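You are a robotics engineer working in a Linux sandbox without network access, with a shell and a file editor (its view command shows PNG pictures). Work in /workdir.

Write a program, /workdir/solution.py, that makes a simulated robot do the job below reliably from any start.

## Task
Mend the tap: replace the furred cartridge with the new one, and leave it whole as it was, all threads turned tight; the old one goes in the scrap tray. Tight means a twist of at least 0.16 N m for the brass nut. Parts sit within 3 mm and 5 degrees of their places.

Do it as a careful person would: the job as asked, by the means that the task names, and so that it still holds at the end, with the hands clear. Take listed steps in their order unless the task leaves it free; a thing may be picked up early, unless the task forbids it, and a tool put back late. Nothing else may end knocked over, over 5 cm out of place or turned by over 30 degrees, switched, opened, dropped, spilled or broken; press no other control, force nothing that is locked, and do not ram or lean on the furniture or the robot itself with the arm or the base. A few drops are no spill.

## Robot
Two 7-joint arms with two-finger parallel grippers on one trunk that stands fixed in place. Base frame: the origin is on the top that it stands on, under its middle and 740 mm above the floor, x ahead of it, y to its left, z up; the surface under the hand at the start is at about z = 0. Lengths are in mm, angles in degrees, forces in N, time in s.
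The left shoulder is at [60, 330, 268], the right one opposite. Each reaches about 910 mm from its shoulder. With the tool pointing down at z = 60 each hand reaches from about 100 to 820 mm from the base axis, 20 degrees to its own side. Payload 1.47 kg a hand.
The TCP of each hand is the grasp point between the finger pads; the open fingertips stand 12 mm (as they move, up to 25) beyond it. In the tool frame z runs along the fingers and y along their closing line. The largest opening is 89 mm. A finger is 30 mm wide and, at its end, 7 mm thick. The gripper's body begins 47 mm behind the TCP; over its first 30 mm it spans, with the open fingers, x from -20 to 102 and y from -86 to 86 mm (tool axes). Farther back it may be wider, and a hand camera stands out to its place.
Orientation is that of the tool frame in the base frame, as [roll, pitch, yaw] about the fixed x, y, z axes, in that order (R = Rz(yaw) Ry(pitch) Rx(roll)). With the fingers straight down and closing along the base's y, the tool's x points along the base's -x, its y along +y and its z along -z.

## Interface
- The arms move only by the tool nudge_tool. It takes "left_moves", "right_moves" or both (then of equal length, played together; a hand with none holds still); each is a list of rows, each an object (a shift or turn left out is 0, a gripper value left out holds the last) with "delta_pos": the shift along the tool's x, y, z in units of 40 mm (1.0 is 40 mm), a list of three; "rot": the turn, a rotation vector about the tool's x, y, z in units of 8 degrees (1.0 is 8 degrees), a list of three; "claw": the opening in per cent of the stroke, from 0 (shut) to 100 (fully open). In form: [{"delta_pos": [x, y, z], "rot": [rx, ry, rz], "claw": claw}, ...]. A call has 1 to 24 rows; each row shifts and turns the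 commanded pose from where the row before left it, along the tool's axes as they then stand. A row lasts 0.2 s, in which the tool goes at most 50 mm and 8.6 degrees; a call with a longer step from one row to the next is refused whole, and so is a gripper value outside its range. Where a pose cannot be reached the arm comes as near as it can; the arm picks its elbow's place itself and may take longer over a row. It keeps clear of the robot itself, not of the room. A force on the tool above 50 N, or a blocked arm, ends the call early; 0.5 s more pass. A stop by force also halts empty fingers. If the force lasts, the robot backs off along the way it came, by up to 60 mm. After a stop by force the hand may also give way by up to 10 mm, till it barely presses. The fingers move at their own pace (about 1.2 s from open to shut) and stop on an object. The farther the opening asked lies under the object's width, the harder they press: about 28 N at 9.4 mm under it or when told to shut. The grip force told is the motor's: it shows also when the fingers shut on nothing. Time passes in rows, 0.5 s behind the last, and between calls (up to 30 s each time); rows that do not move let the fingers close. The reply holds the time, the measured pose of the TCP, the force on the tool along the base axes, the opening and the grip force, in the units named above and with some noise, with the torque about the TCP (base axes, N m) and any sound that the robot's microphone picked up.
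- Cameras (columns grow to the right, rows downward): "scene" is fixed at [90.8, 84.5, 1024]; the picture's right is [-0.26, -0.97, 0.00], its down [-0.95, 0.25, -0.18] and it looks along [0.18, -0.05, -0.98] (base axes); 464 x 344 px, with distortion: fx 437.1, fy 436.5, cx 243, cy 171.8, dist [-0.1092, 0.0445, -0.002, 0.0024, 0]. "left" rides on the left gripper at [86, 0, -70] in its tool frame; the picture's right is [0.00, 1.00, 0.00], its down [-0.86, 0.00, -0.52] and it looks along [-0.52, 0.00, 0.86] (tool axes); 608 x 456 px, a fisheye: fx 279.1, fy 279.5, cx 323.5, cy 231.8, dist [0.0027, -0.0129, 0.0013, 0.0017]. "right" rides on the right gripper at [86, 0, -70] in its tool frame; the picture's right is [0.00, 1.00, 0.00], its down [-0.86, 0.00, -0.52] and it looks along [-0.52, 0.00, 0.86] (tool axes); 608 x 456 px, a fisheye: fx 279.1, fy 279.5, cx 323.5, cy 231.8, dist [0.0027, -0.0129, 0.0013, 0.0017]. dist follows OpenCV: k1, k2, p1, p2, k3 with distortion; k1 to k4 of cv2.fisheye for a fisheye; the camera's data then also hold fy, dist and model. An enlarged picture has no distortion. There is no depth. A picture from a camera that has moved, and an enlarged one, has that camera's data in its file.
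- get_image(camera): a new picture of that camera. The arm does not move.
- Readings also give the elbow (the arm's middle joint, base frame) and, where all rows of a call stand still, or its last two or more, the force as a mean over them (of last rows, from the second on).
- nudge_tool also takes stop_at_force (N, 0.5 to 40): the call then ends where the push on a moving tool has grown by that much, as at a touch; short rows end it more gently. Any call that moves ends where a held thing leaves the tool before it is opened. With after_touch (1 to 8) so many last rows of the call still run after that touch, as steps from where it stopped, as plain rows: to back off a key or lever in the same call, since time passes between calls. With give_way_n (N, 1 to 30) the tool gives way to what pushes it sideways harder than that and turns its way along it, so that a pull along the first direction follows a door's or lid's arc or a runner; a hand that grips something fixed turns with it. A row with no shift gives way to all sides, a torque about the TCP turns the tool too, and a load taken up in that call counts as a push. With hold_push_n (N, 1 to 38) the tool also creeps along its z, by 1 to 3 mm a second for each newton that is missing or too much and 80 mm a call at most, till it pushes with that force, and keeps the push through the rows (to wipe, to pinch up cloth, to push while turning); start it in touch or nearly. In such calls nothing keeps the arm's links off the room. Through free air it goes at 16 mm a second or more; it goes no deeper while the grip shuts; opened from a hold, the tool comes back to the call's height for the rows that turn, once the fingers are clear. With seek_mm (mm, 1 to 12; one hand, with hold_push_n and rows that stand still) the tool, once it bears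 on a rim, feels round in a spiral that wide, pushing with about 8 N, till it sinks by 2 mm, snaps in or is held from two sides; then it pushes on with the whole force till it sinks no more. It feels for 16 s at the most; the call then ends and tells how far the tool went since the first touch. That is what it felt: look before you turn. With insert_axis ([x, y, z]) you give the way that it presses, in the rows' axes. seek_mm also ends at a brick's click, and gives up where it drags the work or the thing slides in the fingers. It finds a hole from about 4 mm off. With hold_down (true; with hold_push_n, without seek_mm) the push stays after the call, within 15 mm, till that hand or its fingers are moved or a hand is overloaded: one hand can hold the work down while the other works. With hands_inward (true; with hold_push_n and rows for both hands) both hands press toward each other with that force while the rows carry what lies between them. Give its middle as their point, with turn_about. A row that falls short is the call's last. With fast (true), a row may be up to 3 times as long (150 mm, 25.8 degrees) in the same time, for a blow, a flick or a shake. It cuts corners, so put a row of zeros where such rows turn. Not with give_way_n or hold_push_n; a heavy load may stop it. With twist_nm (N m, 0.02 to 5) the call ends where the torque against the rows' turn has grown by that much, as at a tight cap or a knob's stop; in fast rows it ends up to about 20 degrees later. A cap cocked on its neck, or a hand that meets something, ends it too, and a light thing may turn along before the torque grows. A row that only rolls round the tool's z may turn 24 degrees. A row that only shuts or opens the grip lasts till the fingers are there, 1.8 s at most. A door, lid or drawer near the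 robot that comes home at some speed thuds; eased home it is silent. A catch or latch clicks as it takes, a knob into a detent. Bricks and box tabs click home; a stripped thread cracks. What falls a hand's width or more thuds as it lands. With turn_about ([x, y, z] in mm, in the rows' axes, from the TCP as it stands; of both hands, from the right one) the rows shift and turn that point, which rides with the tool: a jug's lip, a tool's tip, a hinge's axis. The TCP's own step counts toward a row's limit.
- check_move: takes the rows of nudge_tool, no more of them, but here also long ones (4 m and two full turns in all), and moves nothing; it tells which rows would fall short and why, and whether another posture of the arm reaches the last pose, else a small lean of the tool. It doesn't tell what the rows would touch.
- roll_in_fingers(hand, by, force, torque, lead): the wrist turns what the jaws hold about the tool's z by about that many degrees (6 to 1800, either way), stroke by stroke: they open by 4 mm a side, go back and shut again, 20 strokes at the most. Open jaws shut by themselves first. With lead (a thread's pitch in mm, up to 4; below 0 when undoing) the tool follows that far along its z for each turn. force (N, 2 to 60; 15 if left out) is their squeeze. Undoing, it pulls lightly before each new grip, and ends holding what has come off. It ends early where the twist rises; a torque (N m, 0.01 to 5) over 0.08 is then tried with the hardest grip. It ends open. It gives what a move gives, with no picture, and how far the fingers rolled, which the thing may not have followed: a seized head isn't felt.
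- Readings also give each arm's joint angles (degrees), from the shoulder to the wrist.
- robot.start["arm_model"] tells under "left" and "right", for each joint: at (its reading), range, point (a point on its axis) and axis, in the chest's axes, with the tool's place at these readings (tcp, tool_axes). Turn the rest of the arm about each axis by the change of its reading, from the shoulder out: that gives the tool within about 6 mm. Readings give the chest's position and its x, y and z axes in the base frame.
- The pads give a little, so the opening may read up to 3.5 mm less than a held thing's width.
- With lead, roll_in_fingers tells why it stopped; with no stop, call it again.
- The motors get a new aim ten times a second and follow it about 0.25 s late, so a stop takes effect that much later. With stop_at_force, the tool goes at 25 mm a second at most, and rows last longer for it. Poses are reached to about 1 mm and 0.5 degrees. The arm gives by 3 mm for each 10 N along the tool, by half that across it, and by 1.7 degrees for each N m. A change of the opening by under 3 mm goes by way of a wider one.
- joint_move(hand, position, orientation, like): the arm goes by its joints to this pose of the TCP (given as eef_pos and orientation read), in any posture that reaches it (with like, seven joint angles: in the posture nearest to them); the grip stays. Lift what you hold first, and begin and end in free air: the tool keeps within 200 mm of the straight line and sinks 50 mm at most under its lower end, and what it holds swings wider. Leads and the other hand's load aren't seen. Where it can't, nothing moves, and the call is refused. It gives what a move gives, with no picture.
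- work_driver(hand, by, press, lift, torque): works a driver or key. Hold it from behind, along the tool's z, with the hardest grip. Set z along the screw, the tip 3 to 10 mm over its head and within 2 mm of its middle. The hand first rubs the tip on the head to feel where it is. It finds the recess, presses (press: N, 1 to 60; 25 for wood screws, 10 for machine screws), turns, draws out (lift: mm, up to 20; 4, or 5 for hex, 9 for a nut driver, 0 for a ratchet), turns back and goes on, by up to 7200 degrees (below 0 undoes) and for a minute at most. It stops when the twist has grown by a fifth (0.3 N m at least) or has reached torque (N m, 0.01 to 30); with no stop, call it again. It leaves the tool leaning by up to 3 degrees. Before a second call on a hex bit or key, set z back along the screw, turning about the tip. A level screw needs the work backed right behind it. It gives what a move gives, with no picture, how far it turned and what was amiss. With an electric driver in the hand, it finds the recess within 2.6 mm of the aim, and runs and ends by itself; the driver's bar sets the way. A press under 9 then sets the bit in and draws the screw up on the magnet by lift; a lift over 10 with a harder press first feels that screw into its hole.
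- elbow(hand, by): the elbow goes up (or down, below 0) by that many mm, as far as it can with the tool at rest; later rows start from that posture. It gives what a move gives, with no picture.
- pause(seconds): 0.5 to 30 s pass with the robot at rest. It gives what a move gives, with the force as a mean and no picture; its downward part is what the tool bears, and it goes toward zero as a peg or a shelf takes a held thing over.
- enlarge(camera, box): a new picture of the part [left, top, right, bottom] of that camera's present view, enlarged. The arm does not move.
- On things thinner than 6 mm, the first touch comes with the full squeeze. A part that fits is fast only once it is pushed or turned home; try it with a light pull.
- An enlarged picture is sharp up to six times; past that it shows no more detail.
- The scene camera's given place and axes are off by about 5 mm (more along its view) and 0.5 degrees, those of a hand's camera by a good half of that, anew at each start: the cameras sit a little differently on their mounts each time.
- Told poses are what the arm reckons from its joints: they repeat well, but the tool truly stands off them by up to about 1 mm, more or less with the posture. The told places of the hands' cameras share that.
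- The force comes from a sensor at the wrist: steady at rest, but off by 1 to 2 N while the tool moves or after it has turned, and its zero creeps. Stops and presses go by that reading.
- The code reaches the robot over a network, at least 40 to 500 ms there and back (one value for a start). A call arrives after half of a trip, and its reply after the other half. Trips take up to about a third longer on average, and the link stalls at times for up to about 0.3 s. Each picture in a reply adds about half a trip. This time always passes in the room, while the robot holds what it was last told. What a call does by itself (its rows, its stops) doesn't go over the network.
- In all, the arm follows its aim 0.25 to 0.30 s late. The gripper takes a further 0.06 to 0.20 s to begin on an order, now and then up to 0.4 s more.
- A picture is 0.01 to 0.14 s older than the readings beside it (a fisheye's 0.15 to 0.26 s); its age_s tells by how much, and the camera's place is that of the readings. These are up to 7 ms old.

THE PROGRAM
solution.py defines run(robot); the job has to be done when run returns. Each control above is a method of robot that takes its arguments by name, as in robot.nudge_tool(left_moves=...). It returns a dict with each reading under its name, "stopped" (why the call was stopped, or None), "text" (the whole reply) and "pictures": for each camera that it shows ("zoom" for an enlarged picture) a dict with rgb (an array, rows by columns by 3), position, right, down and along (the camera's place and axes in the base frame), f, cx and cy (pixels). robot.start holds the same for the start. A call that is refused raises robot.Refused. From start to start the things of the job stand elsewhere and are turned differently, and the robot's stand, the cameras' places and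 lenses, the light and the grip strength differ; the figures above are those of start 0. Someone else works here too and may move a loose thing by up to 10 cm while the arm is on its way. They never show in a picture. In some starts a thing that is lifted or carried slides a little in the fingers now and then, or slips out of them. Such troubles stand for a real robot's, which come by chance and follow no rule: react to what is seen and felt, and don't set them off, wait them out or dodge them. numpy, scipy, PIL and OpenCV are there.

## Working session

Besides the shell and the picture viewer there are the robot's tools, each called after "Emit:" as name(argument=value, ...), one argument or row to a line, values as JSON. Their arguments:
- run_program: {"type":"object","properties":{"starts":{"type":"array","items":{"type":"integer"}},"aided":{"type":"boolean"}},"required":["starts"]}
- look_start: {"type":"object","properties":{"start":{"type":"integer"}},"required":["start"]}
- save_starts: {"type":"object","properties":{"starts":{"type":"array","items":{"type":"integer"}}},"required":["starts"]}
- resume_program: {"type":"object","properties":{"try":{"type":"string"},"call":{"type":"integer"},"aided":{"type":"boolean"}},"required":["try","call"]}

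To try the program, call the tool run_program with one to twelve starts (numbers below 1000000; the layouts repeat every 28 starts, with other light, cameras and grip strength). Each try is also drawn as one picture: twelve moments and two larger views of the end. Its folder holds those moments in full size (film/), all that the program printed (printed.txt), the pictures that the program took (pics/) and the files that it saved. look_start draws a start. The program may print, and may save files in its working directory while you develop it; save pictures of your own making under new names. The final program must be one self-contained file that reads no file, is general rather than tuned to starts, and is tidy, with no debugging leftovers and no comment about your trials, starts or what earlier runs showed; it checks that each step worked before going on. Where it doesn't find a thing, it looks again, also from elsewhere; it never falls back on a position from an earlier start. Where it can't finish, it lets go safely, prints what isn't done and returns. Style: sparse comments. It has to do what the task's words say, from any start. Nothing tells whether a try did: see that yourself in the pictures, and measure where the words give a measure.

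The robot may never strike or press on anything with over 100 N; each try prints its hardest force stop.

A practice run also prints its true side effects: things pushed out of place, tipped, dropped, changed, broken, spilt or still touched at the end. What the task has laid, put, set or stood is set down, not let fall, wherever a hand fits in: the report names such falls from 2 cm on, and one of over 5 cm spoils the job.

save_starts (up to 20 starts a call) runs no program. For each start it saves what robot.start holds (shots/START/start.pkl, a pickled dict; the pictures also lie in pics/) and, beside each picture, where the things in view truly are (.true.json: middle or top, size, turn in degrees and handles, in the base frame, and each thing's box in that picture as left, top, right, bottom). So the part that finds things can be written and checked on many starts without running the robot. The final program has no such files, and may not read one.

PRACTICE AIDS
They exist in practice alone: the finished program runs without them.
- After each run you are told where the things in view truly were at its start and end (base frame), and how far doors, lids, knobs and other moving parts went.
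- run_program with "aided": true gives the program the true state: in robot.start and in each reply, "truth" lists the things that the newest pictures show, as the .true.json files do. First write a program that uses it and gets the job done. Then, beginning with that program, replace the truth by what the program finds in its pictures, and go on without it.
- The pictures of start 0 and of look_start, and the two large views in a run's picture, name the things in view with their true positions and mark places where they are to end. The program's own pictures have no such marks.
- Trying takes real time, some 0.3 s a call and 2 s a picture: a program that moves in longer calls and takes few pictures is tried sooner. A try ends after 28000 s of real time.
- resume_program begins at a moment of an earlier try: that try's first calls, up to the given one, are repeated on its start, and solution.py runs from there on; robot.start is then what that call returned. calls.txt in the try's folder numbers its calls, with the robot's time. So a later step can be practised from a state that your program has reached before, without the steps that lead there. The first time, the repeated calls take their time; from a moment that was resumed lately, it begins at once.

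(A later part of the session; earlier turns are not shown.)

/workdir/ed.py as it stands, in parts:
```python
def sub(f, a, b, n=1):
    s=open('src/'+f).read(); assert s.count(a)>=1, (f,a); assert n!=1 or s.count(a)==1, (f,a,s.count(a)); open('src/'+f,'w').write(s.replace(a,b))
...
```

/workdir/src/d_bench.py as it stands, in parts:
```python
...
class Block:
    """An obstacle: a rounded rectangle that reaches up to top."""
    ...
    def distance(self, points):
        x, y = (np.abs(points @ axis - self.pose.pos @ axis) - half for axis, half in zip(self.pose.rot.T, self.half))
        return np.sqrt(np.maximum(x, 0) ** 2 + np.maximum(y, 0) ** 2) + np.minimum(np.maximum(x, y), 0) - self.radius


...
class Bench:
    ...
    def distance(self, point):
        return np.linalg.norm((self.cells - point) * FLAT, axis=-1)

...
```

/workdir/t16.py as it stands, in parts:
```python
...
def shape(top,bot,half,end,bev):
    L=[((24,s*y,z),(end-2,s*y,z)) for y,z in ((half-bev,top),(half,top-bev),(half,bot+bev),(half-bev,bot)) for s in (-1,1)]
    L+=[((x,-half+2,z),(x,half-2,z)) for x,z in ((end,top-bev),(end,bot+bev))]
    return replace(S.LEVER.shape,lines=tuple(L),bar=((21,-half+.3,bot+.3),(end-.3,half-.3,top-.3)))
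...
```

```bash
cd /workdir && cat src/e_job.py
```

```text
GOOD = .45  # share of a shape's edges that a picture has to show
SKIM, LOW, HIGH = 48., 112., 220.  # heights that clear the tray, the loose things, and the tap
YAWS = range(-90, 166, 15)
LOOKOUTS = ((330, 60), (330, -220), (260, -80), (400, -80), (330, 230), (400, -380))
PARKING = np.array([340., -200, 0])  # parts are set down in free places round here
SHOULDER = np.array([60., -330, 0])
ASIDE = Pose(np.array([260., 560, 400]), down(180))
HANDOVER = upright([370, -6, 344], 90)  # of the lever, its handle toward the left hand
HANDOVER_POSTURE = (3, -22, -14, 150, 80, 95)


class Job:
    def __init__(self, robot):
        self.hand, self.spare = Hand(robot, 'right'), Hand(robot, 'left')
        self.on_tap = [OLD, NUT, SHROUD, LEVER, CAP]
        self.where = {}
        self.strays, self.tried = [], []
        self.sight_errors = [0.]
        self.bench = self.tap = self.tray = None
        self.part = self.held = self.doubtful = None
        self.tap_lost = False

    # Getting about

    def blocks(self, but=None):
        tap = [Block(self.tap, (75, 70), 2, PLATE_TOP), Block(self.tap @ upright(90 * X), (70, 0), 15, 140)]
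        stand = [Block(upright(10 * X), (15, 0), 45, 400), *(Block(upright([60, y, 0]), (0, 0), 68, 400) for y in (-330, 330))]
        return [*tap, *stand, *self.tray_walls(), *self.strays, *self.part_blocks(but)]

    def tray_walls(self):
        return [Block(self.tray @ upright(side * middle), half, 4, self.tray.pos[2] + 30)
                for middle, half in ((40 * Y, (62, 0)), (62 * X, (0, 40))) for side in (-1, 1)]

    def part_blocks(self, but):
        blocks = [Block(self.tap, (0, 0), 28, 205)]
        for part, pose in self.where.items():
            if part is but:
                continue
            middle, radius = pose(part.middle), part.shape.radius
            if part.quarters(pose) == 1 and part is not LEVER:
                blocks.append(Block(upright(middle, heading(pose.rot[:, 2])), (part.middle[2], radius), 0, part.top(pose)))
            else:
                blocks.append(Block(upright(middle, pose.yaw), (part.middle[0], 0), radius, part.top(pose)))
        return blocks

    def over_tap(self, pose):
        return np.linalg.norm((pose.pos - self.tap.pos) * FLAT) < 15

    def above(self, tool, floor=None):
        """The pose, raised until the hand and its load clear the floor height, or else what stands near."""
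        load = [self.held(self.part.corners)] if self.part else []
        points = tool(np.vstack([hull(24), hull(70), *load]))
        lowest = points[:, 2].min()
        if floor is None:
            floors = np.array([SKIM if self.part else LOW, LOW])
            room = self.bench.room(points + UP * (floors[:, None, None] - lowest), self.blocks(but=self.part))
            floor = min(floors[room > 20], default=HIGH)
        return tool.shifted(UP * max(floor - lowest, 0))

    def go(self, tool, opening=None):
        """Up, across and down to the pose; a load is carried no higher than the things on the way ask for."""
        hand, start = self.hand, self.hand.aim
        shift, spin = (tool.pos - start.pos) * FLAT, hand.spin(start, tool)
        shares = np.linspace(0, 1, int(max(np.linalg.norm(shift) / 34, np.linalg.norm(spin) / 8)) + 2)
        path = [Pose(start.pos * FLAT + share * shift, start.rot @ turn(share * spin)) for share in shares]
        floors = ndimage.maximum_filter1d([self.above(pose).pos[2] for pose in path], 3)
        slope = 0 if self.part else np.interp(shares, (0, 1), np.maximum(floors[[0, -1]], (start.pos[2], tool.pos[2])))
        *via, end = (pose.at(height) for pose, height in zip(path, np.maximum(floors, slope)))
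        level = end.pos[2] < tool.pos[2] + 3
        stopped = hand.move(tool if level else end, via, opening=opening, settle=2 * level)
        if not level and not stopped:
            stopped = hand.move(tool, step=5, settle=2, stop_at_force=12)
        if stopped or np.linalg.norm(hand.pose.pos - tool.pos) > 12:
            raise Retry('the hand did not get there')

    def reaches(self, poses):
        """With the wrist low and close to the shoulder, the forearm would come down on the bench."""
        wrists = np.array([pose(-250 * UP) for pose in poses])
        cramped = (wrists[:, 2] < 200) & (np.linalg.norm((wrists - SHOULDER) * FLAT, axis=1) < 275)
        return not cramped.any() and self.hand.reaches([self.above(poses[0]), *poses])

    def easiest(self, tools, costs, part, floor=0.):
        """Index of the reachable tool pose that best trades room round the hand against cost."""
        spans = [part.span(self.where[part], tool) for tool in tools]
        hulls = np.array([tool(np.vstack([hull(span), hull(span + 16)])) for tool, span in zip(tools, spans)])
        room = self.bench.room(hulls, self.blocks(but=part))
        sunk = np.maximum(floor - hulls[..., 2].min(1), 0)
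        failed = np.array([sum(40 * tool.near(other, 8, 20) + 40 * pinch_alike(tool, other) for other in self.tried) for tool in tools])
        for i in np.argsort(costs + failed + 10 * (np.maximum(5 - room, 0) + sunk) - np.minimum(room, 25))[:40]:
            if self.reaches([tools[i]]):
                return i
        raise Failed(f'the {part.name} is out of reach')

    def free_places(self, cloud, part):
        """Bare, level places with room round the points of cloud, the handiest first."""
        bench = self.bench
        places = (bench.cells + UP * bench.level[..., None])[::3, ::3][bench.flat_room()[::3, ::3] > part.extent + 10]
        reach = np.linalg.norm((places - SHOULDER) * FLAT, axis=1)
        places = places[(reach > 235) & (reach < 620) & (places[:, 0] > 140) & (places[:, 0] < 570)]
        ways = np.linspace(self.tap.pos, places, 20)
        over_tray = (Block(self.tray, (62, 40), 25, 0).distance(ways) < part.shape.radius).sum(0)
        blocks, options = self.blocks(but=part), []
        for yaw in (self.tap.yaw, *YAWS[::2]):
            room = bench.room(places[:, None] + upright(0 * X, yaw)(cloud), blocks)
            cost = np.linalg.norm(places - PARKING, axis=1) + 25 * over_tray + abs(wrap(yaw - self.tap.yaw)) - 12 * np.minimum(room, 32)
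            options += [(c, place, yaw) for c, place, r in zip(cost, places, room) if r > 8]
        options = sorted(options, key=lambda option: option[0])[:400]
        return [upright(place, yaw) for _, place, yaw in options[::len(options) // 41 + 1]]

    # Looking

    def lookouts(self, near=None, surveyed_first=False):
        """Wide views of the bench: of the given point, from the two places of the survey, and from others."""
        close = [] if near is None else [near[:2] + [55, 0]]
        surveyed = sorted(LOOKOUTS[:2], key=lambda place: np.linalg.norm(place - close[0]) if close else 0)
        for x, y in (*(surveyed + close if surveyed_first else close + surveyed), *LOOKOUTS[2:]):
            arm = np.array([np.clip(x, 240, 420), max(y, -400), 0]) - SHOULDER
            tool = Pose(SHOULDER + arm * min(1, 550 / np.linalg.norm(arm)) + UP * 400, down(165) @ turn(20 * Y))
            self.hand.move(tool, [self.above(self.hand.aim, HIGH)], opening=None if self.part else 89, settle=1)
            yield self.hand.picture()

    def survey(self):
        self.spare.move(ASIDE)
        views = []
        for view in self.lookouts():
            views.append(view)
            if len(views) < 2:
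                continue
            self.bench = Bench(views)
            self.tray = self.bench.tray(view) or self.bench.tray(views[0])
            if self.tray:
                break
        else:
            raise Failed('the scrap tray was not found')
        self.find_tap(views[0])
        self.calibrate()
        for view in views:
            view.remount(self.hand.mount_error)
        self.bench = Bench(views)
        self.bench.mark_unknown(self.blocks())
        self.search(NEW, self.tray.pos)
        self.bench.mark_unknown(self.blocks())

    def find_tap(self, first):
        """By its red cap."""
        def red_spots(view):
            return [spot for spot in self.bench.spots(self.bench.tinted(view, 'red', 203)) if spot[0] > 140][:3]

        for view in self.lookouts(next(iter(red_spots(first)), None)):
            for spot in red_spots(view):
                close = self.hand.zoom(spot + UP * 170, 120)
                fit = close.fit(HEAD, upright(spot), (7, 7, 3, 0, 0, 0))
                if fit.match > .35:
                    turns = [upright(fit.pose.pos, yaw) for yaw in range(0, 360, 4)]
                    self.place_tap(close.best_fit([PLATE, *stack_of([SHROUD, LEVER, CAP])], turns, (1, 1, 1, 0, 0, 2)).pose)
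                    return
        raise Failed('the tap was not found')

    def calibrate(self):
        """Find how the camera sits on its mount, by viewing the tap from several sides and heights."""
        sights = []
        for yaw, height in ((160, 400), (160, 265), (40, 265), (-80, 265), (40, 400), (self.tap.yaw, 265)):
            self.hand.move(Pose(self.tap.pos + UP * height, down(yaw)), settle=2)
            view = self.hand.zoom(self.tap(UP * 185), 48)
            fit = view.fit(HEAD, self.tap, (5, 5, 4, 0, 0, 0))
            if fit.match > .4:
                sights.append((view, view.camera.inverse()(fit.pose(UP * 195))))
        if len(sights) < 4:
            raise Failed('the tap cannot be seen well enough')

        def misfit(values):
            out = [values[:3] / 3, values[3:6] / .3, [(values[8] - 195) / .7]]
            for view, seen in sights:
                view.remount(values[:6])
                miss = view.camera.inverse()(values[6:]) - seen
                along = miss @ unit(seen)
                out += [(miss - along * unit(seen)) / .15, [along / .8]]
            return np.concatenate(out)

        values = least_squares(misfit, np.r_[np.zeros(6), self.tap(UP * 195)], loss='soft_l1').x
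        self.hand.mount_error = values[:6]
        self.place_tap(Pose(values[6:], self.tap.rot))

    def place_tap(self, pose):
        self.tap = upright(pose.pos * FLAT, pose.yaw)
        self.where.update({part: self.tap.shifted(UP * part.seat) for part in self.on_tap})

    def sight_tap(self):
        """Update the tap's pose from close by; returns the view."""
        stack = [NECK, *stack_of(self.on_tap)]
        view = self.hand.zoom(self.tap(UP * (stack[-1][1] + stack[-1][0].height - 15)), 55)
        fit = view.fit(stack, self.tap, (2.5, 2.5, .4, 0, 0, 0))
        if fit.match < .27:
            self.tap_lost = True
            raise Retry('the tap is not where it was')
        plate = view.refine([PLATE], fit.pose, (1, 1, 2, 0, 0, 2), reach=3)
        self.place_tap(Pose(fit.pose.pos, plate.pose.rot if plate.match > .15 else self.tap.rot))
        return view

    def find_tap_again(self):
        stack = [PLATE, NECK, *stack_of(self.on_tap)]
        turns = [upright(self.tap.pos, self.tap.yaw + yaw) for yaw in range(-40, 41, 5)]
        for _ in self.lookouts(self.tap.pos):
            fit = self.hand.zoom(self.tap(UP * 100), 200).best_fit(stack, turns, (55, 55, 0, 0, 0, 3))
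            if fit.match > .3:
                self.place_tap(fit.pose)
                self.tap_lost = False
                return
        raise Failed('the tap is no longer seen')

    def identify(self, part, point, sure):
        """The best fit of the part to what lies in line with the point, at rest on the level or else sloping."""
        view = self.hand.zoom(point, part.extent + 45)
        ray = view.camera.pos - point
        raised = min(block.distance(point) for block in (self.blocks()[0], *self.tray_walls())) < 30
        play, fits = (8 + part.extent / 4,) * 2 + (5, 5, 5, 5), []
        for sloping, floor in product((False, True), (6, 40) if raised else (6,)):
            rests = [rest.shifted(UP * floor) for rest in part.rests(sloping)]
            rests = [rest.shifted(FLAT * (point + ray * (rest(part.middle) - point)[2] / ray[2])) for rest in rests]
            fit = view.best_fit(part.stack, rests, play)
            if sloping and .25 < fit.match < sure:
                fit = best([fit, view.jiggle(part, [fit.pose, part.flipped(fit.pose)])])
            fits.append(Fit(fit.pose, fit.match - .04 * sloping))
            if fit.match > sure:
                break
        return best(fits)

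    def search(self, part, near, misses=()):
        """Look for the part all over the bench: by its colour and by what has changed, then by its edges."""
        bench = self.bench
        allowed = np.all([block.distance(bench.cells) > 5 for block in self.part_blocks(part)], 0)
        odds = np.where(bench.unknown_room > 0, 1, .2) / (1 + (bench.distance(near) / 150) ** 2)
        height = min(part.shape.height, 25) + 4
        fits, sure = [], .5 if part is LEVER else .62
        for count, view in enumerate(self.lookouts(near, surveyed_first=part is not NEW)):
            self.tray = bench.tray(view) or self.tray
            marks, changed = bench.tinted(view, part.tint, height), bench.changed(view, height)
            if changed is not None:
                marks = marks + .5 * (changed & bench.foreign(view, height))
                odds[~ndimage.binary_dilation(changed, iterations=3)] *= .1
            for spot in bench.spots(marks * allowed, odds)[:3]:
                fit = self.identify(part, spot + UP * height, sure)
                core = fit.pose(part.core)
                fits.append(Fit(fit.pose, fit.match * .7 ** sum(np.linalg.norm(core - miss(part.core)) < 12 for miss in misses)))
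                odds[bench.distance(spot) < 35] *= .4
                if fits[-1].match > sure:
                    break
            if fits and best(fits).match > max(sure - .03 - .04 * count, .4):
                self.where[part], self.doubtful = best(fits).pose, part if part.squat else None
                self.strays = [block for block in self.strays if block.distance(self.where[part].pos) > 20]
                return
            odds[ndimage.binary_erosion(np.isfinite(bench.bare(view)), iterations=4)] *= .2
        raise Failed(f'the {part.name} was not found')

    def examine(self, part):
        """Settle how the part lies by viewing it from both sides; returns the pictures that show it."""
        pose, views = self.where[part], []
        middle = pose(part.middle)
        for yaw in (pose.yaw + 90, pose.yaw - 90):
            tool = self.above(Pose(middle + UP * 140, down(yaw)))
            if self.reaches([tool]):
                self.go(tool)
                views.append(self.hand.zoom(middle, part.extent + 30))
        if len(views) < 2:
            return []
        sight = Sight(views)
        fit = sight.best_fit(part.stack, [Pose(middle - rot @ part.middle, rot) for rot in part.lookalikes(pose)], (6, 6, 9, 5, 5, 5))
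        fit = best([fit, sight.jiggle(part, [fit.pose, part.flipped(fit.pose)], 3)])
        if fit.match < GOOD:
            return []
        self.where[part], self.doubtful = fit.pose, None
        return views
< truncated lines 273-390 >
...t.entry + 4:
            return True
        pull = {'step': 2, 'stop_at_force': 20} if part is CAP else {'step': 3, 'stop_at_force': 14}
        return not hand.rise(part.entry + 6 - pose.pos[2], free=False, **pull)

    def take(self, part, tool):
        self.grasp(part, tool)
        if part is NUT and self.over_tap(self.where[part]):
            self.unscrew()
        if part in self.on_tap:
            self.on_tap.remove(part)
        if not self.draw_off():
            self.release()
            raise Retry('it sticks')

    def release(self):
        hand = self.hand
        self.where[self.part] = hand.pose @ self.held
        hand.open(hand.width + 16)
        self.part = self.held = None

    def set_down(self, place):
        """Lower the held part to that pose under it until it rests, and let go."""
        hand = self.hand
        seen = self.look_in_hand()
        tool = place @ self.held.inverse()
        if not hand.move(tool.shifted(UP * (12 if seen else 35)), step=5, stop_at_force=8):
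            if not hand.move(tool.shifted(-UP * 14), step=1.6, stop_at_force=3, free=False):
                raise Retry('it found no rest')
        if hand.pose.pos[2] > tool.pos[2] + 15 and seen:
            self.strays.append(Block(place, (0, 0), 45, 95))
            raise Retry('something lies under it')
        self.release()

    def park(self, part, then=()):
        """Set the part down in the open, where the hand can also go through the poses of then."""
        rest = part.rest(part.quarters(Pose(0 * X, down(0)) @ self.held))
        cloud = [pose(hull(part.opening)) for pose in (rest @ self.held.inverse(), part.grips(rest, [0])[0][0], *then)]
        cloud += [[part.extent * r * toward(a) for a in range(0, 360, 30) for r in (.4, .9)]]
        for _ in range(5):
            for place in self.free_places(np.vstack(cloud), part):
                tool, path = place @ rest @ self.held.inverse(), [place @ pose for pose in then]
                if all(self.reaches(poses) for poses in ([tool], path) if poses):
                    break
            else:
                break
            beside = [tool @ upright(side * (part.extent + 55) * Y) for side in (-1, 1)]
            self.go(self.above(min(beside, key=lambda pose: np.linalg.norm(pose.pos[:2] - [300, -100]))))
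            if self.is_bare(place.pos, part.extent + 6):
                self.go(self.above(tool))
                self.set_down(place @ rest)
                return place
        raise Failed(f'there is no room for the {part.name}')

    def tip_up(self, part):
        """Set the held part down and stand it upright, by quarter turns of a leaning hand."""
        hand, turns = self.hand, []
        up, back = upright(40 * UP), upright(-60 * UP)
        for quarters in range(part.quarters(self.where[part]), 0, -1):
            before, after = part.rest(quarters), part.rest(quarters - 1)
            first, second = (rest(part.core)[2] + 11 for rest in (before, after))
            pick = Pose(np.array([max(second, 25) - after(part.middle)[2], 0, max(first, 30.5)]), down(0) @ turn(-20 * Y))
            turns.append((before, after, pick, after @ before.inverse() @ pick))
        place = self.park(part, [pose for *_, pick, stand in turns for pose in (pick, up @ stand, stand, stand @ back)])
        for before, after, pick, stand in turns:
            self.go((place @ pick).at(LOW + 30), part.opening)
            seen = self.look_at(part, self.where[part])
            found = seen and part.levelled(seen, place.yaw) @ before.inverse()
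            if not found or found.lean > 5 or abs(wrap(found.yaw - place.yaw)) > 30:
                raise Retry('it has not stayed as it was put')
            place = found.at(place.pos[2])
            self.where[part] = place @ before
            self.grasp(part, place @ pick)
            if hand.move(place @ up @ stand, [place @ up @ pick]):
                raise Retry('the arm met something')
            self.set_down(place @ after)
            hand.move(hand.aim @ back, step=15)
        self.go(self.above(Pose(hand.aim.pos, down(place.yaw))))

    def turn_over(self, part):
        """Pass the lever to the other hand, which rolls it over by its handle, and take it back."""
        hand, spare = self.hand, self.spare
        quarters = part.quarters(self.where[part])
        self.look_in_hand()
        self.go(HANDOVER @ part.rest(quarters) @ self.held.inverse())
        self.look_in_hand()
        lever = hand.pose @ self.held
        handle = lever @ Pose(np.array([74, 0, 14]), turn(-90 * Y))
        back, posture = upright(-70 * UP), spare.joints
        try:
            spare.swing(handle @ back, (*HANDOVER_POSTURE, 90 * quarters - 129))
            if spare.move(handle, step=5, opening=50, settle=1, stop_at_force=8):
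                raise Retry('the other hand did not get there')
            spare.shut(18)
            lever = spare.pose.inverse() @ lever
            self.release()
            hand.move(self.above(HANDOVER @ upright(-part.middle * FLAT, 180) @ part.grip, HANDOVER.pos[2] + 55),
                      [hand.aim @ upright(-40 * UP)], opening=part.opening, settle=1)
            spare.roll(90 * quarters, step=12)
            self.where[part] = self.look_at(part, spare.pose @ lever) or spare.pose @ lever
            self.grasp(part, upright(self.where[part].pos, hand.aim.yaw) @ part.grip)
        finally:
            spare.open(50)
            spare.move(spare.aim @ back, step=15)
            spare.swing(ASIDE, posture)
        self.park(part)

    def scrap(self, part):
        for _ in range(4):
            floors = [self.tray @ upright(UP * TRAY_FLOOR, yaw) for yaw in (90, 270, 60, 120, 240, 300)]
            tools = [floor @ self.held.inverse() for floor in floors]
            costs = np.array([abs(wrap(tool.yaw - self.tap.yaw)) / 20 for tool in tools])
            choice = self.easiest(tools, costs, part)
            self.go(self.above(tools[choice], HIGH))
            if self.sight_tray() < 12:
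                self.hand.move(self.above(tools[choice]))
                self.set_down(upright(self.tray.pos + UP * TRAY_FLOOR, floors[choice].yaw))
                self.hand.rise(85, settle=2)
                seen = self.look_at(part, self.where[part])
                self.where[part] = seen or self.where[part]
                self.hand.move(self.above(self.hand.aim, HIGH), settle=1)
                self.sight_tray()
                if not seen or not self.in_tray(part):
                    raise Retry('it is not seen in the tray')
                return
        raise Failed('the tray does not stay in place')

    # Work on the tap

    def regrip_nut(self, axis, height, wrist):
        """Open, turn the wrist back to that angle and grip the nut again, centred on its axis."""
        hand = self.hand
        hand.open(62)
        hand.move(upright(axis * FLAT + UP * height, hand.aim.yaw) @ NUT.grip, step=2)
        hand.roll(wrist - hand.wrist)
        hand.shut(NUT.width)
        self.held = NUT.grip.inverse()

    def unscrew(self):
        hand, nut = self.hand, self.where[NUT].pos
        height = nut[2]
        for _ in range(11):
            if height > 130.7:
                start = hand.aim
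                if not hand.rise(4, step=1, stop_at_force=4, free=False):
                    return
                hand.move(start, step=2, free=False)
            self.regrip_nut(nut, height, 110)
            if not hand.roll(-240, rise=1, **({'step': 10, 'twist_nm': .2} if height > 130 else {})):
                height = min(height + 1, 132.5)
                continue
            # A nut that has caught on the first thread comes free only after it has been turned in a little.
            self.regrip_nut(nut, height, -60)
            hand.roll(160, rise=-.7, step=10, twist_nm=.14)
        raise Failed('the nut does not come off')

    def tighten(self):
        hand = self.hand
        height = (hand.pose @ self.held).pos[2]
        for stroke in range(12):
            self.regrip_nut(self.tap.pos, height, -130)
            if stroke == 0:
                hand.rise(-1.2, step=1, free=False)
            wrist = hand.wrist
            if hand.roll(230, rise=-1, step=10, twist_nm=.14) and self.draw_tight():
                return
            height = max(height - (hand.wrist - wrist) / 240, NUT.seat)
        raise Retry('the nut does not draw tight')

    def draw_tight(self):
        """Turn on in small steps, reading the twist against that of the open hand."""
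        hand = self.hand
        hand.open(62)
        zero = hand.moment[2]
        hand.shut(NUT.width)
        for _ in range(14):
            hand.roll(3, step=1.5)
            if hand.moment[2] - zero > .25:
                return True
        return False

    def lower(self, part, tool):
        """Slide the held part onto the tap; returns whether it got down to its seat."""
        hand = self.hand
        hand.move(tool.at(hand.aim.pos[2]), step=10)
        if hand.move(tool.shifted(UP * (part.entry - part.seat + 4)), step=5, settle=1, stop_at_force=8):
            return False
        for _ in range(4):
            hand.move(tool.shifted(-UP * 8), step=1 if part is CAP else 1.5, stop_at_force=12, free=False)
            if hand.pose.pos[2] - tool.pos[2] < (7 if part is NUT else 3.5):
                return True
            # It bears on a chamfer, whose sideways push points to the middle.
            caught, force = hand.pose, hand.force
            hand.rise(-3, step=1, settle=2, free=False)
            tool = caught.at(tool.pos[2]).shifted(1.2 * unit((hand.force - force) * FLAT))
            hand.move(tool.at(caught.pos[2] + 2), step=1.5, free=False)
        return False

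    def press_cap(self):
        """Push the cap home with the shut fingertips."""
        hand = self.hand
        touch = CAP.seat + CAP.shape.height + overhang(0)
        hand.move(hand.aim.at(touch + 14), step=10)
        hand.open(0)
        hand.move(hand.aim.at(touch - 8), step=1, stop_at_force=20, free=False)
        hand.move(hand.aim.at(touch + 8), step=3)

    def mount(self, part):
        hand = self.hand
        hand.snapped = False
        for _ in range(3):
            self.go(self.above(self.tap @ self.held.inverse() @ upright([-25, -48 * (part is LEVER), 0]), HIGH))
            if not self.look_in_hand() or self.held.lean < 170 or self.held.pos[2] < part.grip.pos[2] - 2:
                raise Retry('it has shifted in the fingers')
            view = self.sight_tap()
            axis = self.tap
            if part in (LEVER, CAP):
                axis = view.refine([STEM], axis, (.5, .5, 0, 0, 0, 0), reach=.8).pose
            if self.lower(part, axis.shifted(UP * part.seat) @ self.held.inverse()):
                break
            if not self.draw_off():
                raise Retry('it sticks')
        else:
            raise Retry('it does not go on')
        if part is NUT:
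            self.tighten()
        self.release()
        if part is CAP and not hand.snapped:
            self.press_cap()
        hand.move(hand.aim.at(252), step=20, opening=part.opening, settle=2)
        seat = self.tap.shifted(UP * part.seat)
        seen = self.look_at(part, seat)
        if not seen:
            raise Retry('it is not seen on the tap')
        self.where[part] = seen
        if seen.pos[2] - part.seat > 1.5 or seen.lean > 4.5 or (part is CAP and not hand.snapped):
            raise Retry('it is not home')
        self.on_tap.append(part)

    def align_lever(self):
        """Returns whether the lever already points along the spout."""
        tool = self.hover(LEVER)
        error = wrap(self.where[LEVER].yaw - self.tap.yaw)
        if abs(error) >= 2:
            self.grasp(LEVER, tool)
            self.hand.roll(error, step=3)
            self.release()
        return abs(error) < 2

    # The job

    def let_go(self):
        """Set down whatever is still held, lift the open hand clear, and find what has slipped."""
        hand, part = self.hand, self.part
        if hand.loaded and self.draw_off():
            self.park(part)
        lost = self.part and hand.pose @ self.held
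        self.part = self.held = None
        hand.open(max(hand.width + 8, part.opening if part else 0))
        hand.move(self.above(hand.aim, HIGH), step=20)
        if lost and self.over_tap(lost):
            self.where[part] = upright(self.tap.pos + UP * part.seat, lost.yaw)
        elif lost:
            self.search(part, lost.pos)

    def stand_clear(self):
        hand = self.hand
        if hand.loaded:
            self.go(self.above(Pose(PARKING, hand.aim.rot)))
            hand.move(hand.aim.at(0), step=5, stop_at_force=4, free=False)
            self.release()
        hand.move(self.above(hand.aim, HIGH + 90))

    def transfer(self, part, deliver):
        """Take the part and deliver it, or first set it upright; returns whether it was delivered."""
        tool = self.hover(part)
        if part is OLD and self.in_tray(part):
            return True
        self.take(part, tool)
        quarters = part.quarters(self.where[part])
        if not quarters and self.held.near(part.grip.inverse(), 12, 12):
            deliver(part)
            return True
        if quarters and part is not LEVER:
            self.tip_up(part)
        elif quarters and self.held.rot[0, 0] < 0 and not part.by_handle(self.where[part], tool):
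            self.turn_over(part)
        else:
            self.park(part)
        return False

    def persist(self, name, attempt):
        troubled = False
        for _ in range(12):
            try:
                if troubled:
                    self.let_go()
                troubled = False
                if attempt():
                    return
            except Retry as trouble:
                print(f'{name}: {trouble}; trying again')
                troubled = True
        raise Failed('too many tries came to nothing')

    def steps(self):
        yield 'stand the new cartridge up', lambda: not NEW.quarters(self.where[NEW]) or self.transfer(NEW, self.park)
        for part in (CAP, LEVER, SHROUD, NUT):
            yield f'take off the {part.name}', partial(self.transfer, part, self.park)
        yield 'put the furred cartridge in the tray', partial(self.transfer, OLD, self.scrap)
        for part in (NEW, NUT, SHROUD, LEVER, CAP):
            yield f'fit the {part.name}', partial(self.transfer, part, self.mount)
        yield 'point the lever along the spout', self.align_lever


def run(robot):
    job = Job(robot)
    steps = list(job.steps())
    try:
        job.survey()
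        while steps:
            job.persist(*steps[0])
            steps.pop(0)
    except (Failed, Retry, robot.Refused) as trouble:
        print(f'Stopped: {trouble}. Not done: ' + ', '.join(name for name, _ in steps))
        with suppress(Failed, Retry, robot.Refused):
            job.let_go()
    with suppress(Retry, robot.Refused):
        job.stand_clear()
```

```bash
cd /workdir && sed -n 270,395p src/e_job.py
```

```text
            return []
        self.where[part], self.doubtful = fit.pose, None
        return views

    def look_at(self, part, pose, views=()):
        """The part's pose if it is near the given one, either way up; else None."""
        sight = Sight([self.hand.zoom(pose(part.middle), part.extent + 16), *views])
        fits = []
        for guess in (pose, pose.at(part.entry - 4) if self.over_tap(pose) else part.flipped(pose)):
            fits.append(best(sight.measure(part, guess, (5, 5, depth, 1.5, 1.5, 4)) for depth in (.8, 3)))
        if not self.over_tap(pose):
            fits[1] = Fit(fits[1].pose, fits[1].match - .05)
            if best(fits).match < .55:
                fits.append(sight.jiggle(part, [pose]))
        return best(fits).pose if best(fits).match > GOOD else None

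    def look_in_hand(self):
        """Measure how the part sits in the fingers; returns whether it was made out."""
        part, hand = self.part, self.hand
        view = hand.zoom((hand.pose @ self.held)(part.middle), part.extent + 16)
        tool = view.told @ hand.mount.inverse()
        fits = []
        for pitch in (0, 8, -8, 16, -16, 25, -25, 35, -35):
            fit = view.measure(part, tool @ pitched(pitch) @ self.held, (5, .8, 6, .5, 4, 2), tool.rot)
            fits.append(Fit(fit.pose, fit.match - abs(pitch) / 400))
            if fit.match > .55:
                break
        if best(fits).match < .4:
            return False
        held = tool.inverse() @ best(fits).pose
        # Where nothing slid, the shift along x is the steady error between a view from above and one in the hand.
        if np.abs(held.pos - self.held.pos).max() < 2:
            self.sight_errors.append(held.pos[0] - self.held.pos[0])
        self.held = held.shifted(-X * np.median(self.sight_errors))
        return True

    def is_bare(self, place, radius):
        """Look whether the place is still free; what lies there becomes an obstacle."""
        bench, hand, view = self.bench, self.hand, self.hand.picture()
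        hidden = np.zeros(view.rgb.shape[:2])
        for points in (self.held(self.part.corners), fingers(hand.width + 10)):
            cv2.fillConvexPoly(hidden, cv2.convexHull(view.project(hand.pose(points)).astype(np.int32)), 1)
        pixels = view.project(bench.cells)
        shown = view.inside(pixels, 60) & (view.sample(ndimage.maximum_filter(hidden, 25), pixels) == 0)
        taken = ndimage.binary_opening(np.isnan(bench.bare(view)) & shown, iterations=2) & (bench.distance(place) < radius)
        if taken.any():
            self.strays.append(Block(upright(bench.cells[taken].mean(0)), (0, 0), 45, 95))
        return not taken.any()

    def sight_tray(self):
        """Update the tray's pose; returns how far it has moved."""
        old, tray = self.tray, self.bench.tray(self.hand.picture())
        if not tray:
            tray = next(filter(None, map(self.bench.tray, self.lookouts(old.pos))), None)
        if not tray:
            raise Failed('the scrap tray is no longer seen')
        self.tray = tray
        return np.linalg.norm(tray.pos - old.pos)

    def in_tray(self, part):
        x, y, z = self.tray.inverse()(self.where[part](part.core))
        return abs(x) < 52 and abs(y) < 30 and z < 36

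    # Taking and setting down

    def grips(self, part, pose):
        """Tool poses that grip the part, and how awkward each one is."""
        level, tilt = part.levelled(pose, pose.yaw), part.tilt(pose)
        ways = [(upright(0 * X), 0), (upright(8 * X), 18), (upright(-8 * X), 22)]
        ways += [(pitched(angle).shifted(-5 * UP), 30) for angle in (-20, 20)]
        grips = [(tilt @ tool @ way, cost + extra)
                 for way, extra in ways for tool, cost in part.grips(level, (pose.yaw, self.tap.yaw, *YAWS))]
        return [tool for tool, _ in grips], np.array([cost + max(150 - tool.lean, 0) for tool, cost in grips])

    def hover(self, part):
        """Bring the open hand over the part; returns the pose from which to grip it."""
        misses = []
        for _ in range(6):
            if self.tap_lost:
                self.find_tap_again()
            pose, views = self.where[part], ()
            if not self.over_tap(pose) and (part is self.doubtful or part.quarters(pose) or part.slopes(pose)):
                views, pose = self.examine(part), self.where[part]
            tools, costs = self.grips(part, pose)
            choice = 0 if self.over_tap(pose) else self.easiest(tools, costs, part, pose(part.corners)[:, 2].min())
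            tool = tools[choice]
            self.tried.append(tool)
            sight = tool @ upright(X * (tool.inverse()(pose(part.middle))[0] - part.middle[0]))
            back = (max(part.top(pose) + 48, LOW + 26) - sight.pos[2]) / sight.rot[2, 2]
            sight = sight @ upright(back * UP)
            self.go(sight if self.over_tap(pose) else self.above(sight), part.span(pose, tool) + 16)
            seen = self.look_at(part, pose, views)
            if seen:
                self.where[part] = seen
                if seen.near(pose, 20, 20) and part.quarters(seen) == part.quarters(pose):
                    return self.grips(part, seen)[0][choice]
            elif part in self.on_tap:
                self.tap_lost = True
            else:
                misses.append(pose)
                self.search(part, pose.pos, misses)
        raise Failed(f'the {part.name} cannot be made out')

    def grasp(self, part, tool):
        """Come in along the fingers and shut them; a touch shortly before the end only ends the way early."""
        hand, pose = self.hand, self.where[part]
        hand.move(tool @ upright(UP * (hand.aim.pos[2] - tool.pos[2]) / tool.rot[2, 2]), step=20)
        if hand.move(tool, step=5, settle=1, stop_at_force=8):
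            if not hand.pose.near(tool, 6, 3):
                raise Retry('the fingers met something')
            hand.move(hand.aim @ upright(-1.5 * UP), step=2)
        hand.shut(part.span(pose, tool))
        self.tried.clear()
        tilt = part.tilt(pose)
        self.part, self.held = part, hand.pose.inverse() @ tilt @ part.levelled(pose, (tilt.inverse() @ tool).yaw)

    def draw_off(self):
        """Pull the held part gently off the tap, if it is on it; returns False if it is stuck."""
        hand, part = self.hand, self.part
        pose = hand.aim @ self.held
        if not self.over_tap(pose) or pose.pos[2] > part.entry + 4:
            return True
        pull = {'step': 2, 'stop_at_force': 20} if part is CAP else {'step': 3, 'stop_at_force': 14}
        return not hand.rise(part.entry + 6 - pose.pos[2], free=False, **pull)

    def take(self, part, tool):
```

```bash
cd /workdir && cat src/z_dev.py src/z_drop.py src/z_lever.py; cat show.sh ed.py; cat t22.py
```

```text
# ---- development logging ----
import os, time, traceback
np.set_printoptions(precision=2, suppress=True, linewidth=200)
_print = print
def print(*a, **k):
    t = ' '.join(map(str, a))
    if 'trying again' in t or t.startswith('Stopped') or '!!' in t or 'BARE False' in t: DEV['notes'].append('%d %s' % (DEV['n'], t.strip()[:130]))
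    LOG.write(t + '\n'); LOG.flush()
LOG = open('log.txt', 'w')
DEV = dict(notes=[], truth={}, clock=0, n=0, depth=0, last={})
NAMES = {'cap': 'lever cap', 'lever': 'tap lever', 'shroud': 'chrome shroud', 'nut': 'brass nut'}
def _true(part):
    t = DEV['truth'].get(NAMES.get(part.name, part.name))
    return 'true %s yaw %s tilt %s @%.0f' % (t['centre'], t['yaw'], t['tilt'], t['at']) if t else ''
class Spy:
    def __init__(s, r): s.r, s.start, s.Refused = r, r.start, r.Refused
    def __getattr__(s, name):
        def call(**k):
            r = getattr(s.r, name)(**k); DEV['n'] += 1; DEV['clock'] = r.get('clock', DEV['clock'])
            for t in r.get('truth') or []:
                if 'centre' in t:
                    o = DEV['truth'].get(t['name'])
                    if o and np.linalg.norm(np.subtract(o['centre'], t['centre'])) > 6 and t['name'] != DEV.get('held'): print('      !! moved', t['name'], o['centre'], t['centre'], t['tilt'])
                    DEV['truth'][t['name']] = dict(t, at=DEV['clock'])
            if name == 'check_move' and 'short' in r['text']: print('      check:', r['text'][:140])
            return r
        return call
def _wrap(cls, name, after=None, before=None):
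    f = getattr(cls, name)
    def g(self, *a, **k):
        if before: before(self, *a, **k)
        r = f(self, *a, **k)
        if after: after(self, r, *a, **k)
        return r
    setattr(cls, name, g)
_read = Hand.read
def _rd(s, r):
    _read(s, r)
    if not hasattr(s, 'aim'): return
    extra = [l[:230] for l in r['text'].split('\n') if not l.startswith(('left_', 'right_', 'chest', 'clock', 'right joints', 'left joints'))]
    print('%3d %6.1f %s' % (DEV['n'], r['clock'], s.side[0]), s.pose.pos, 'e', s.pose.pos - s.aim.pos, 'yaw %.1f lean %.1f' % (s.pose.yaw, 180 - s.pose.lean), 'F', s.force, 'M', s.moment, 'w', s.width, 'J7 %d' % s.wrist, ' | '.join(extra).replace('the force on the tool changed by as much as was asked; the commanded pose now lies on', 'FORCE')[:260])
Hand.read = _rd
def _fit(v, r, stack, *a, **k):
    if DEV['depth']: return
    print('      fit n=%d pos %s lean %.1f yaw %.1f match %.2f' % (DEV['n'], r.pose.pos, r.pose.lean, r.pose.yaw, r.match))
    key = DEV['n']; im, best = DEV['last'].get(key, (None, -1))
    if r.match <= best: return
    DEV['last'] = {key: (None, r.match)}
    v = v.views[0]; im = v.rgb[..., ::-1].copy(); _, px, n = v.outline(stack, r.pose); g, w = v.nearest_edges(px, n, 2)
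    for p, gg, ww in zip(px, g, w): cv2.circle(im, tuple(int(c) for c in np.rint(p * 8)), 12, (0, 255, 0) if ww > .5 and abs(gg) < 1.2 else (255, 0, 255), -1, cv2.LINE_AA, 3)
    cv2.putText(im, '%d %s %.2f' % (key, DEV.get('step', ''), r.match), (3, 24), 0, .8, (0, 255, 255), 2)
    cv2.imwrite('fit_%03d.jpg' % key, im)
_wrap(Sight, 'fit', _fit)
def _in(*a, **k): DEV['depth'] += 1
def _out(v, r, stack, *a, **k): DEV['depth'] -= 1; _fit(v, r, stack)
_wrap(Sight, 'best_fit', _out, _in)
_wrap(Sight, 'measure', lambda v, r, part, *a, **k: _out(v, r, part.stack), _in)
for _n in 'survey calibrate take park scrap mount tip_up turn_over align_lever find_tap_again search unscrew tighten let_go'.split():
    def _b(s, *a, _n=_n, **k):
        DEV['step'] = _n + ' ' + (a[0].name if a and isinstance(a[0], Part) else ''); print('##', DEV['step'], 'cpu %.0f' % time.process_time())
    _wrap(Job, _n, before=_b)
_wrap(Job, 'calibrate', lambda s, r: print('   CAL', s.hand.mount_error, s.tap.pos, s.tap.yaw, _true(CAP)))
_wrap(Job, 'look_at', lambda s, r, part, pose, *a: print('   SEEN', part.name, r and r(part.middle), r and 'yaw %.1f lean %.1f' % (r.yaw, r.lean), _true(part)))
_wrap(Job, 'look_in_hand', lambda s, r: print('   HELD', s.part.name, r, s.held.pos, turn_of(s.held.rot @ down(0)), _true(s.part)))
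_wrap(Job, 'examine', lambda s, r, part: print('   EXAMINED', part.name, len(r), s.where[part](part.middle), 'lean %.1f' % s.where[part].lean, part.slant(s.where[part]), _true(part), 'tray', s.tray.pos, '%.1f' % s.tray.yaw, _true(replace(part, name='scrap tray'))))
_wrap(Job, 'sight_tap', lambda s, r: print('   TAP', s.tap.pos, '%.1f' % s.tap.yaw))
_wrap(Job, 'sight_tray', lambda s, r: print('   TRAY', s.tray.pos, '%.1f' % s.tray.yaw, r))
_wrap(Job, 'is_bare', lambda s, r, *a: print('   BARE', r, a))
_wrap(Job, 'lower', lambda s, r, part, tool: print('   LOWER', part.name, r, s.hand.pose.pos - tool.pos))
_wrap(Job, 'grasp', lambda s, r, part, tool: DEV.update(held=NAMES.get(part.name, part.name)))
_wrap(Job, 'release', lambda s, r: DEV.update(held=None))
_run = run
def run(robot):
    try: _run(Spy(robot))
    except Exception: print(traceback.format_exc()); DEV['notes'].append('CRASH ' + traceback.format_exc()[-400:])
    _print('\n'.join(DEV['notes'][-14:])); _print('END', DEV['n'], DEV['clock'])
# dev: let go of the carried part at random moments, to exercise the recovery
import random
_play = Hand.play
RNG = random.Random(os.getpid() ^ time.time_ns())
DEV.update(drops=0, rate=1 / 130, max_drops=3)
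def _pl(s, rows, **o):
    moving = [i for i, r in enumerate(rows) if np.linalg.norm(r.get('delta_pos', [0, 0, 0])) > .1]
    if s.loaded and s.side == 'right' and DEV['drops'] < DEV['max_drops']:
        for i in moving:
            if i >= 2 and RNG.random() < DEV['rate']:
                DEV['drops'] += 1; w = s.width
                if _play(s, rows[:i], **o): return True
                s.loaded = False
                _play(s, [dict(rows[i], claw=(w + 5) / .89)] + [{k: v for k, v in r.items() if k != 'claw'} for r in rows[i + 1:i + 2]])
                print('!! drop', DEV['step'], s.pose.pos)
                _play(s, [{'delta_pos': [0, 0, 0]}] * 2); _play(s, [{'claw': 0}])
                s.aim, s.trust = s.pose, 0
                raise Retry('it slipped out of the fingers')
    return _play(s, rows, **o)
Hand.play = _pl
# dev: move one part off and on again and again, with random drops
DEV.update(rate=1 / 22, max_drops=0)
def _st(s):
    def arm(f):
        DEV['max_drops'] = DEV['drops'] + 1
        return f
    def step(name, part, deliver):
        state = {}
        def attempt():
            if not state: state['x'] = 1; DEV['max_drops'] = DEV['drops'] + 1
            return s.transfer(part, deliver)
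        return name, attempt
    yield 'cap off', partial(s.transfer, CAP, s.park)
    for k in range(3):
        yield step('lever off %d' % k, LEVER, s.park)
        yield step('lever on %d' % k, LEVER, s.mount)
Job.steps = _st
# show.sh RUN from to
cut -c1-${W:-230} runs/$1/log.txt | awk '/^      fit/ && $NF<0.33 && !/lean 0.0/ {next} {print}' | sed 's/stopped in row \([0-9]*\) (right hand): FORCE.*/FSTOP \1/; s/  */ /g' | awk -v a=$2 -v b=$3 '/^ ?[0-9]+ [0-9.]+ [rl] /{n=$1} n>=a && n<=b && NF {print}'
def sub(f, a, b, n=1):
    s=open('src/'+f).read(); assert s.count(a)>=1, (f,a); assert n!=1 or s.count(a)==1, (f,a,s.count(a)); open('src/'+f,'w').write(s.replace(a,b))
def block(f, a, b, new):
    s=open('src/'+f).read(); i=s.index(a); j=s.index(b,i+1) if b else len(s); open('src/'+f,'w').write(s[:i]+new+s[j:])
from t12 import *
ims=[]
for d in sorted(glob.glob('runs/030_*'))+['runs/021_start68','runs/021_start69']:
    try: j=job(d)
    except Exception as e: print(d,e); continue
    import pickle
    b=j.bench
    if S.NEW not in j.where:
        log=open(d+'/log.txt').read(); m=re.findall(r'fit n=\d+ pos \[ *(\S+) +(\S+) +(\S+) *\] lean (\S+) yaw (\S+) match', log.split('## search new')[1].split('##')[0])[0]
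        j.where[S.NEW]=S.upright([float(m[0]),float(m[1]),float(m[2])]); b.mark_unknown(j.blocks())
    out=[]
    for part in (S.CAP,S.LEVER,S.SHROUD,S.NUT):
        pl=j.free_places(cloud(part,[]),part)[0]; j.where[part]=pl@part.rest(0); out.append((pl.pos[:2].round().tolist(),round(pl.yaw-j.tap.yaw)))
    print(d,out)
    im = np.full((*b.SIZE, 3), 220, np.uint8); im[b.level == 8] = (200, 150, 100); im[b.unknown_room == 0] = (80, 80, 80)
    im[np.any([k.distance(b.cells) < 0 for k in j.blocks()], 0)] = (0, 0, 200)
    im=cv2.resize(im,None,fx=2,fy=2,interpolation=cv2.INTER_NEAREST)
    for part in (S.CAP,S.LEVER,S.SHROUD,S.NUT):
        a,e=b.index(j.tap.pos),b.index(j.where[part](part.middle)); cv2.line(im,(2*int(a[1]),2*int(a[0])),(2*int(e[1]),2*int(e[0])),(0,160,0))
    ims.append(im[::-1,::-1][60:,60:-40])
mont(ims,'v/a.png',4)
```

```bash
cd /workdir && cat > e5.py <<'EOF'
from ed import *
sub('e_job.py', """        ways = np.linspace(self.tap.pos, places, 20)
        over_tray = (Block(self.tray, (62, 40), 25, 0).distance(ways) < part.shape.radius).sum(0)
""", "")
sub('e_job.py', " + 25 * over_tray", "")
EOF
python3 e5.py && cp -r src src_032 && sh build.sh z_dev.py z_drop.py z_lever.py && rm -f log.txt
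```

```text
1622 solution.py
```

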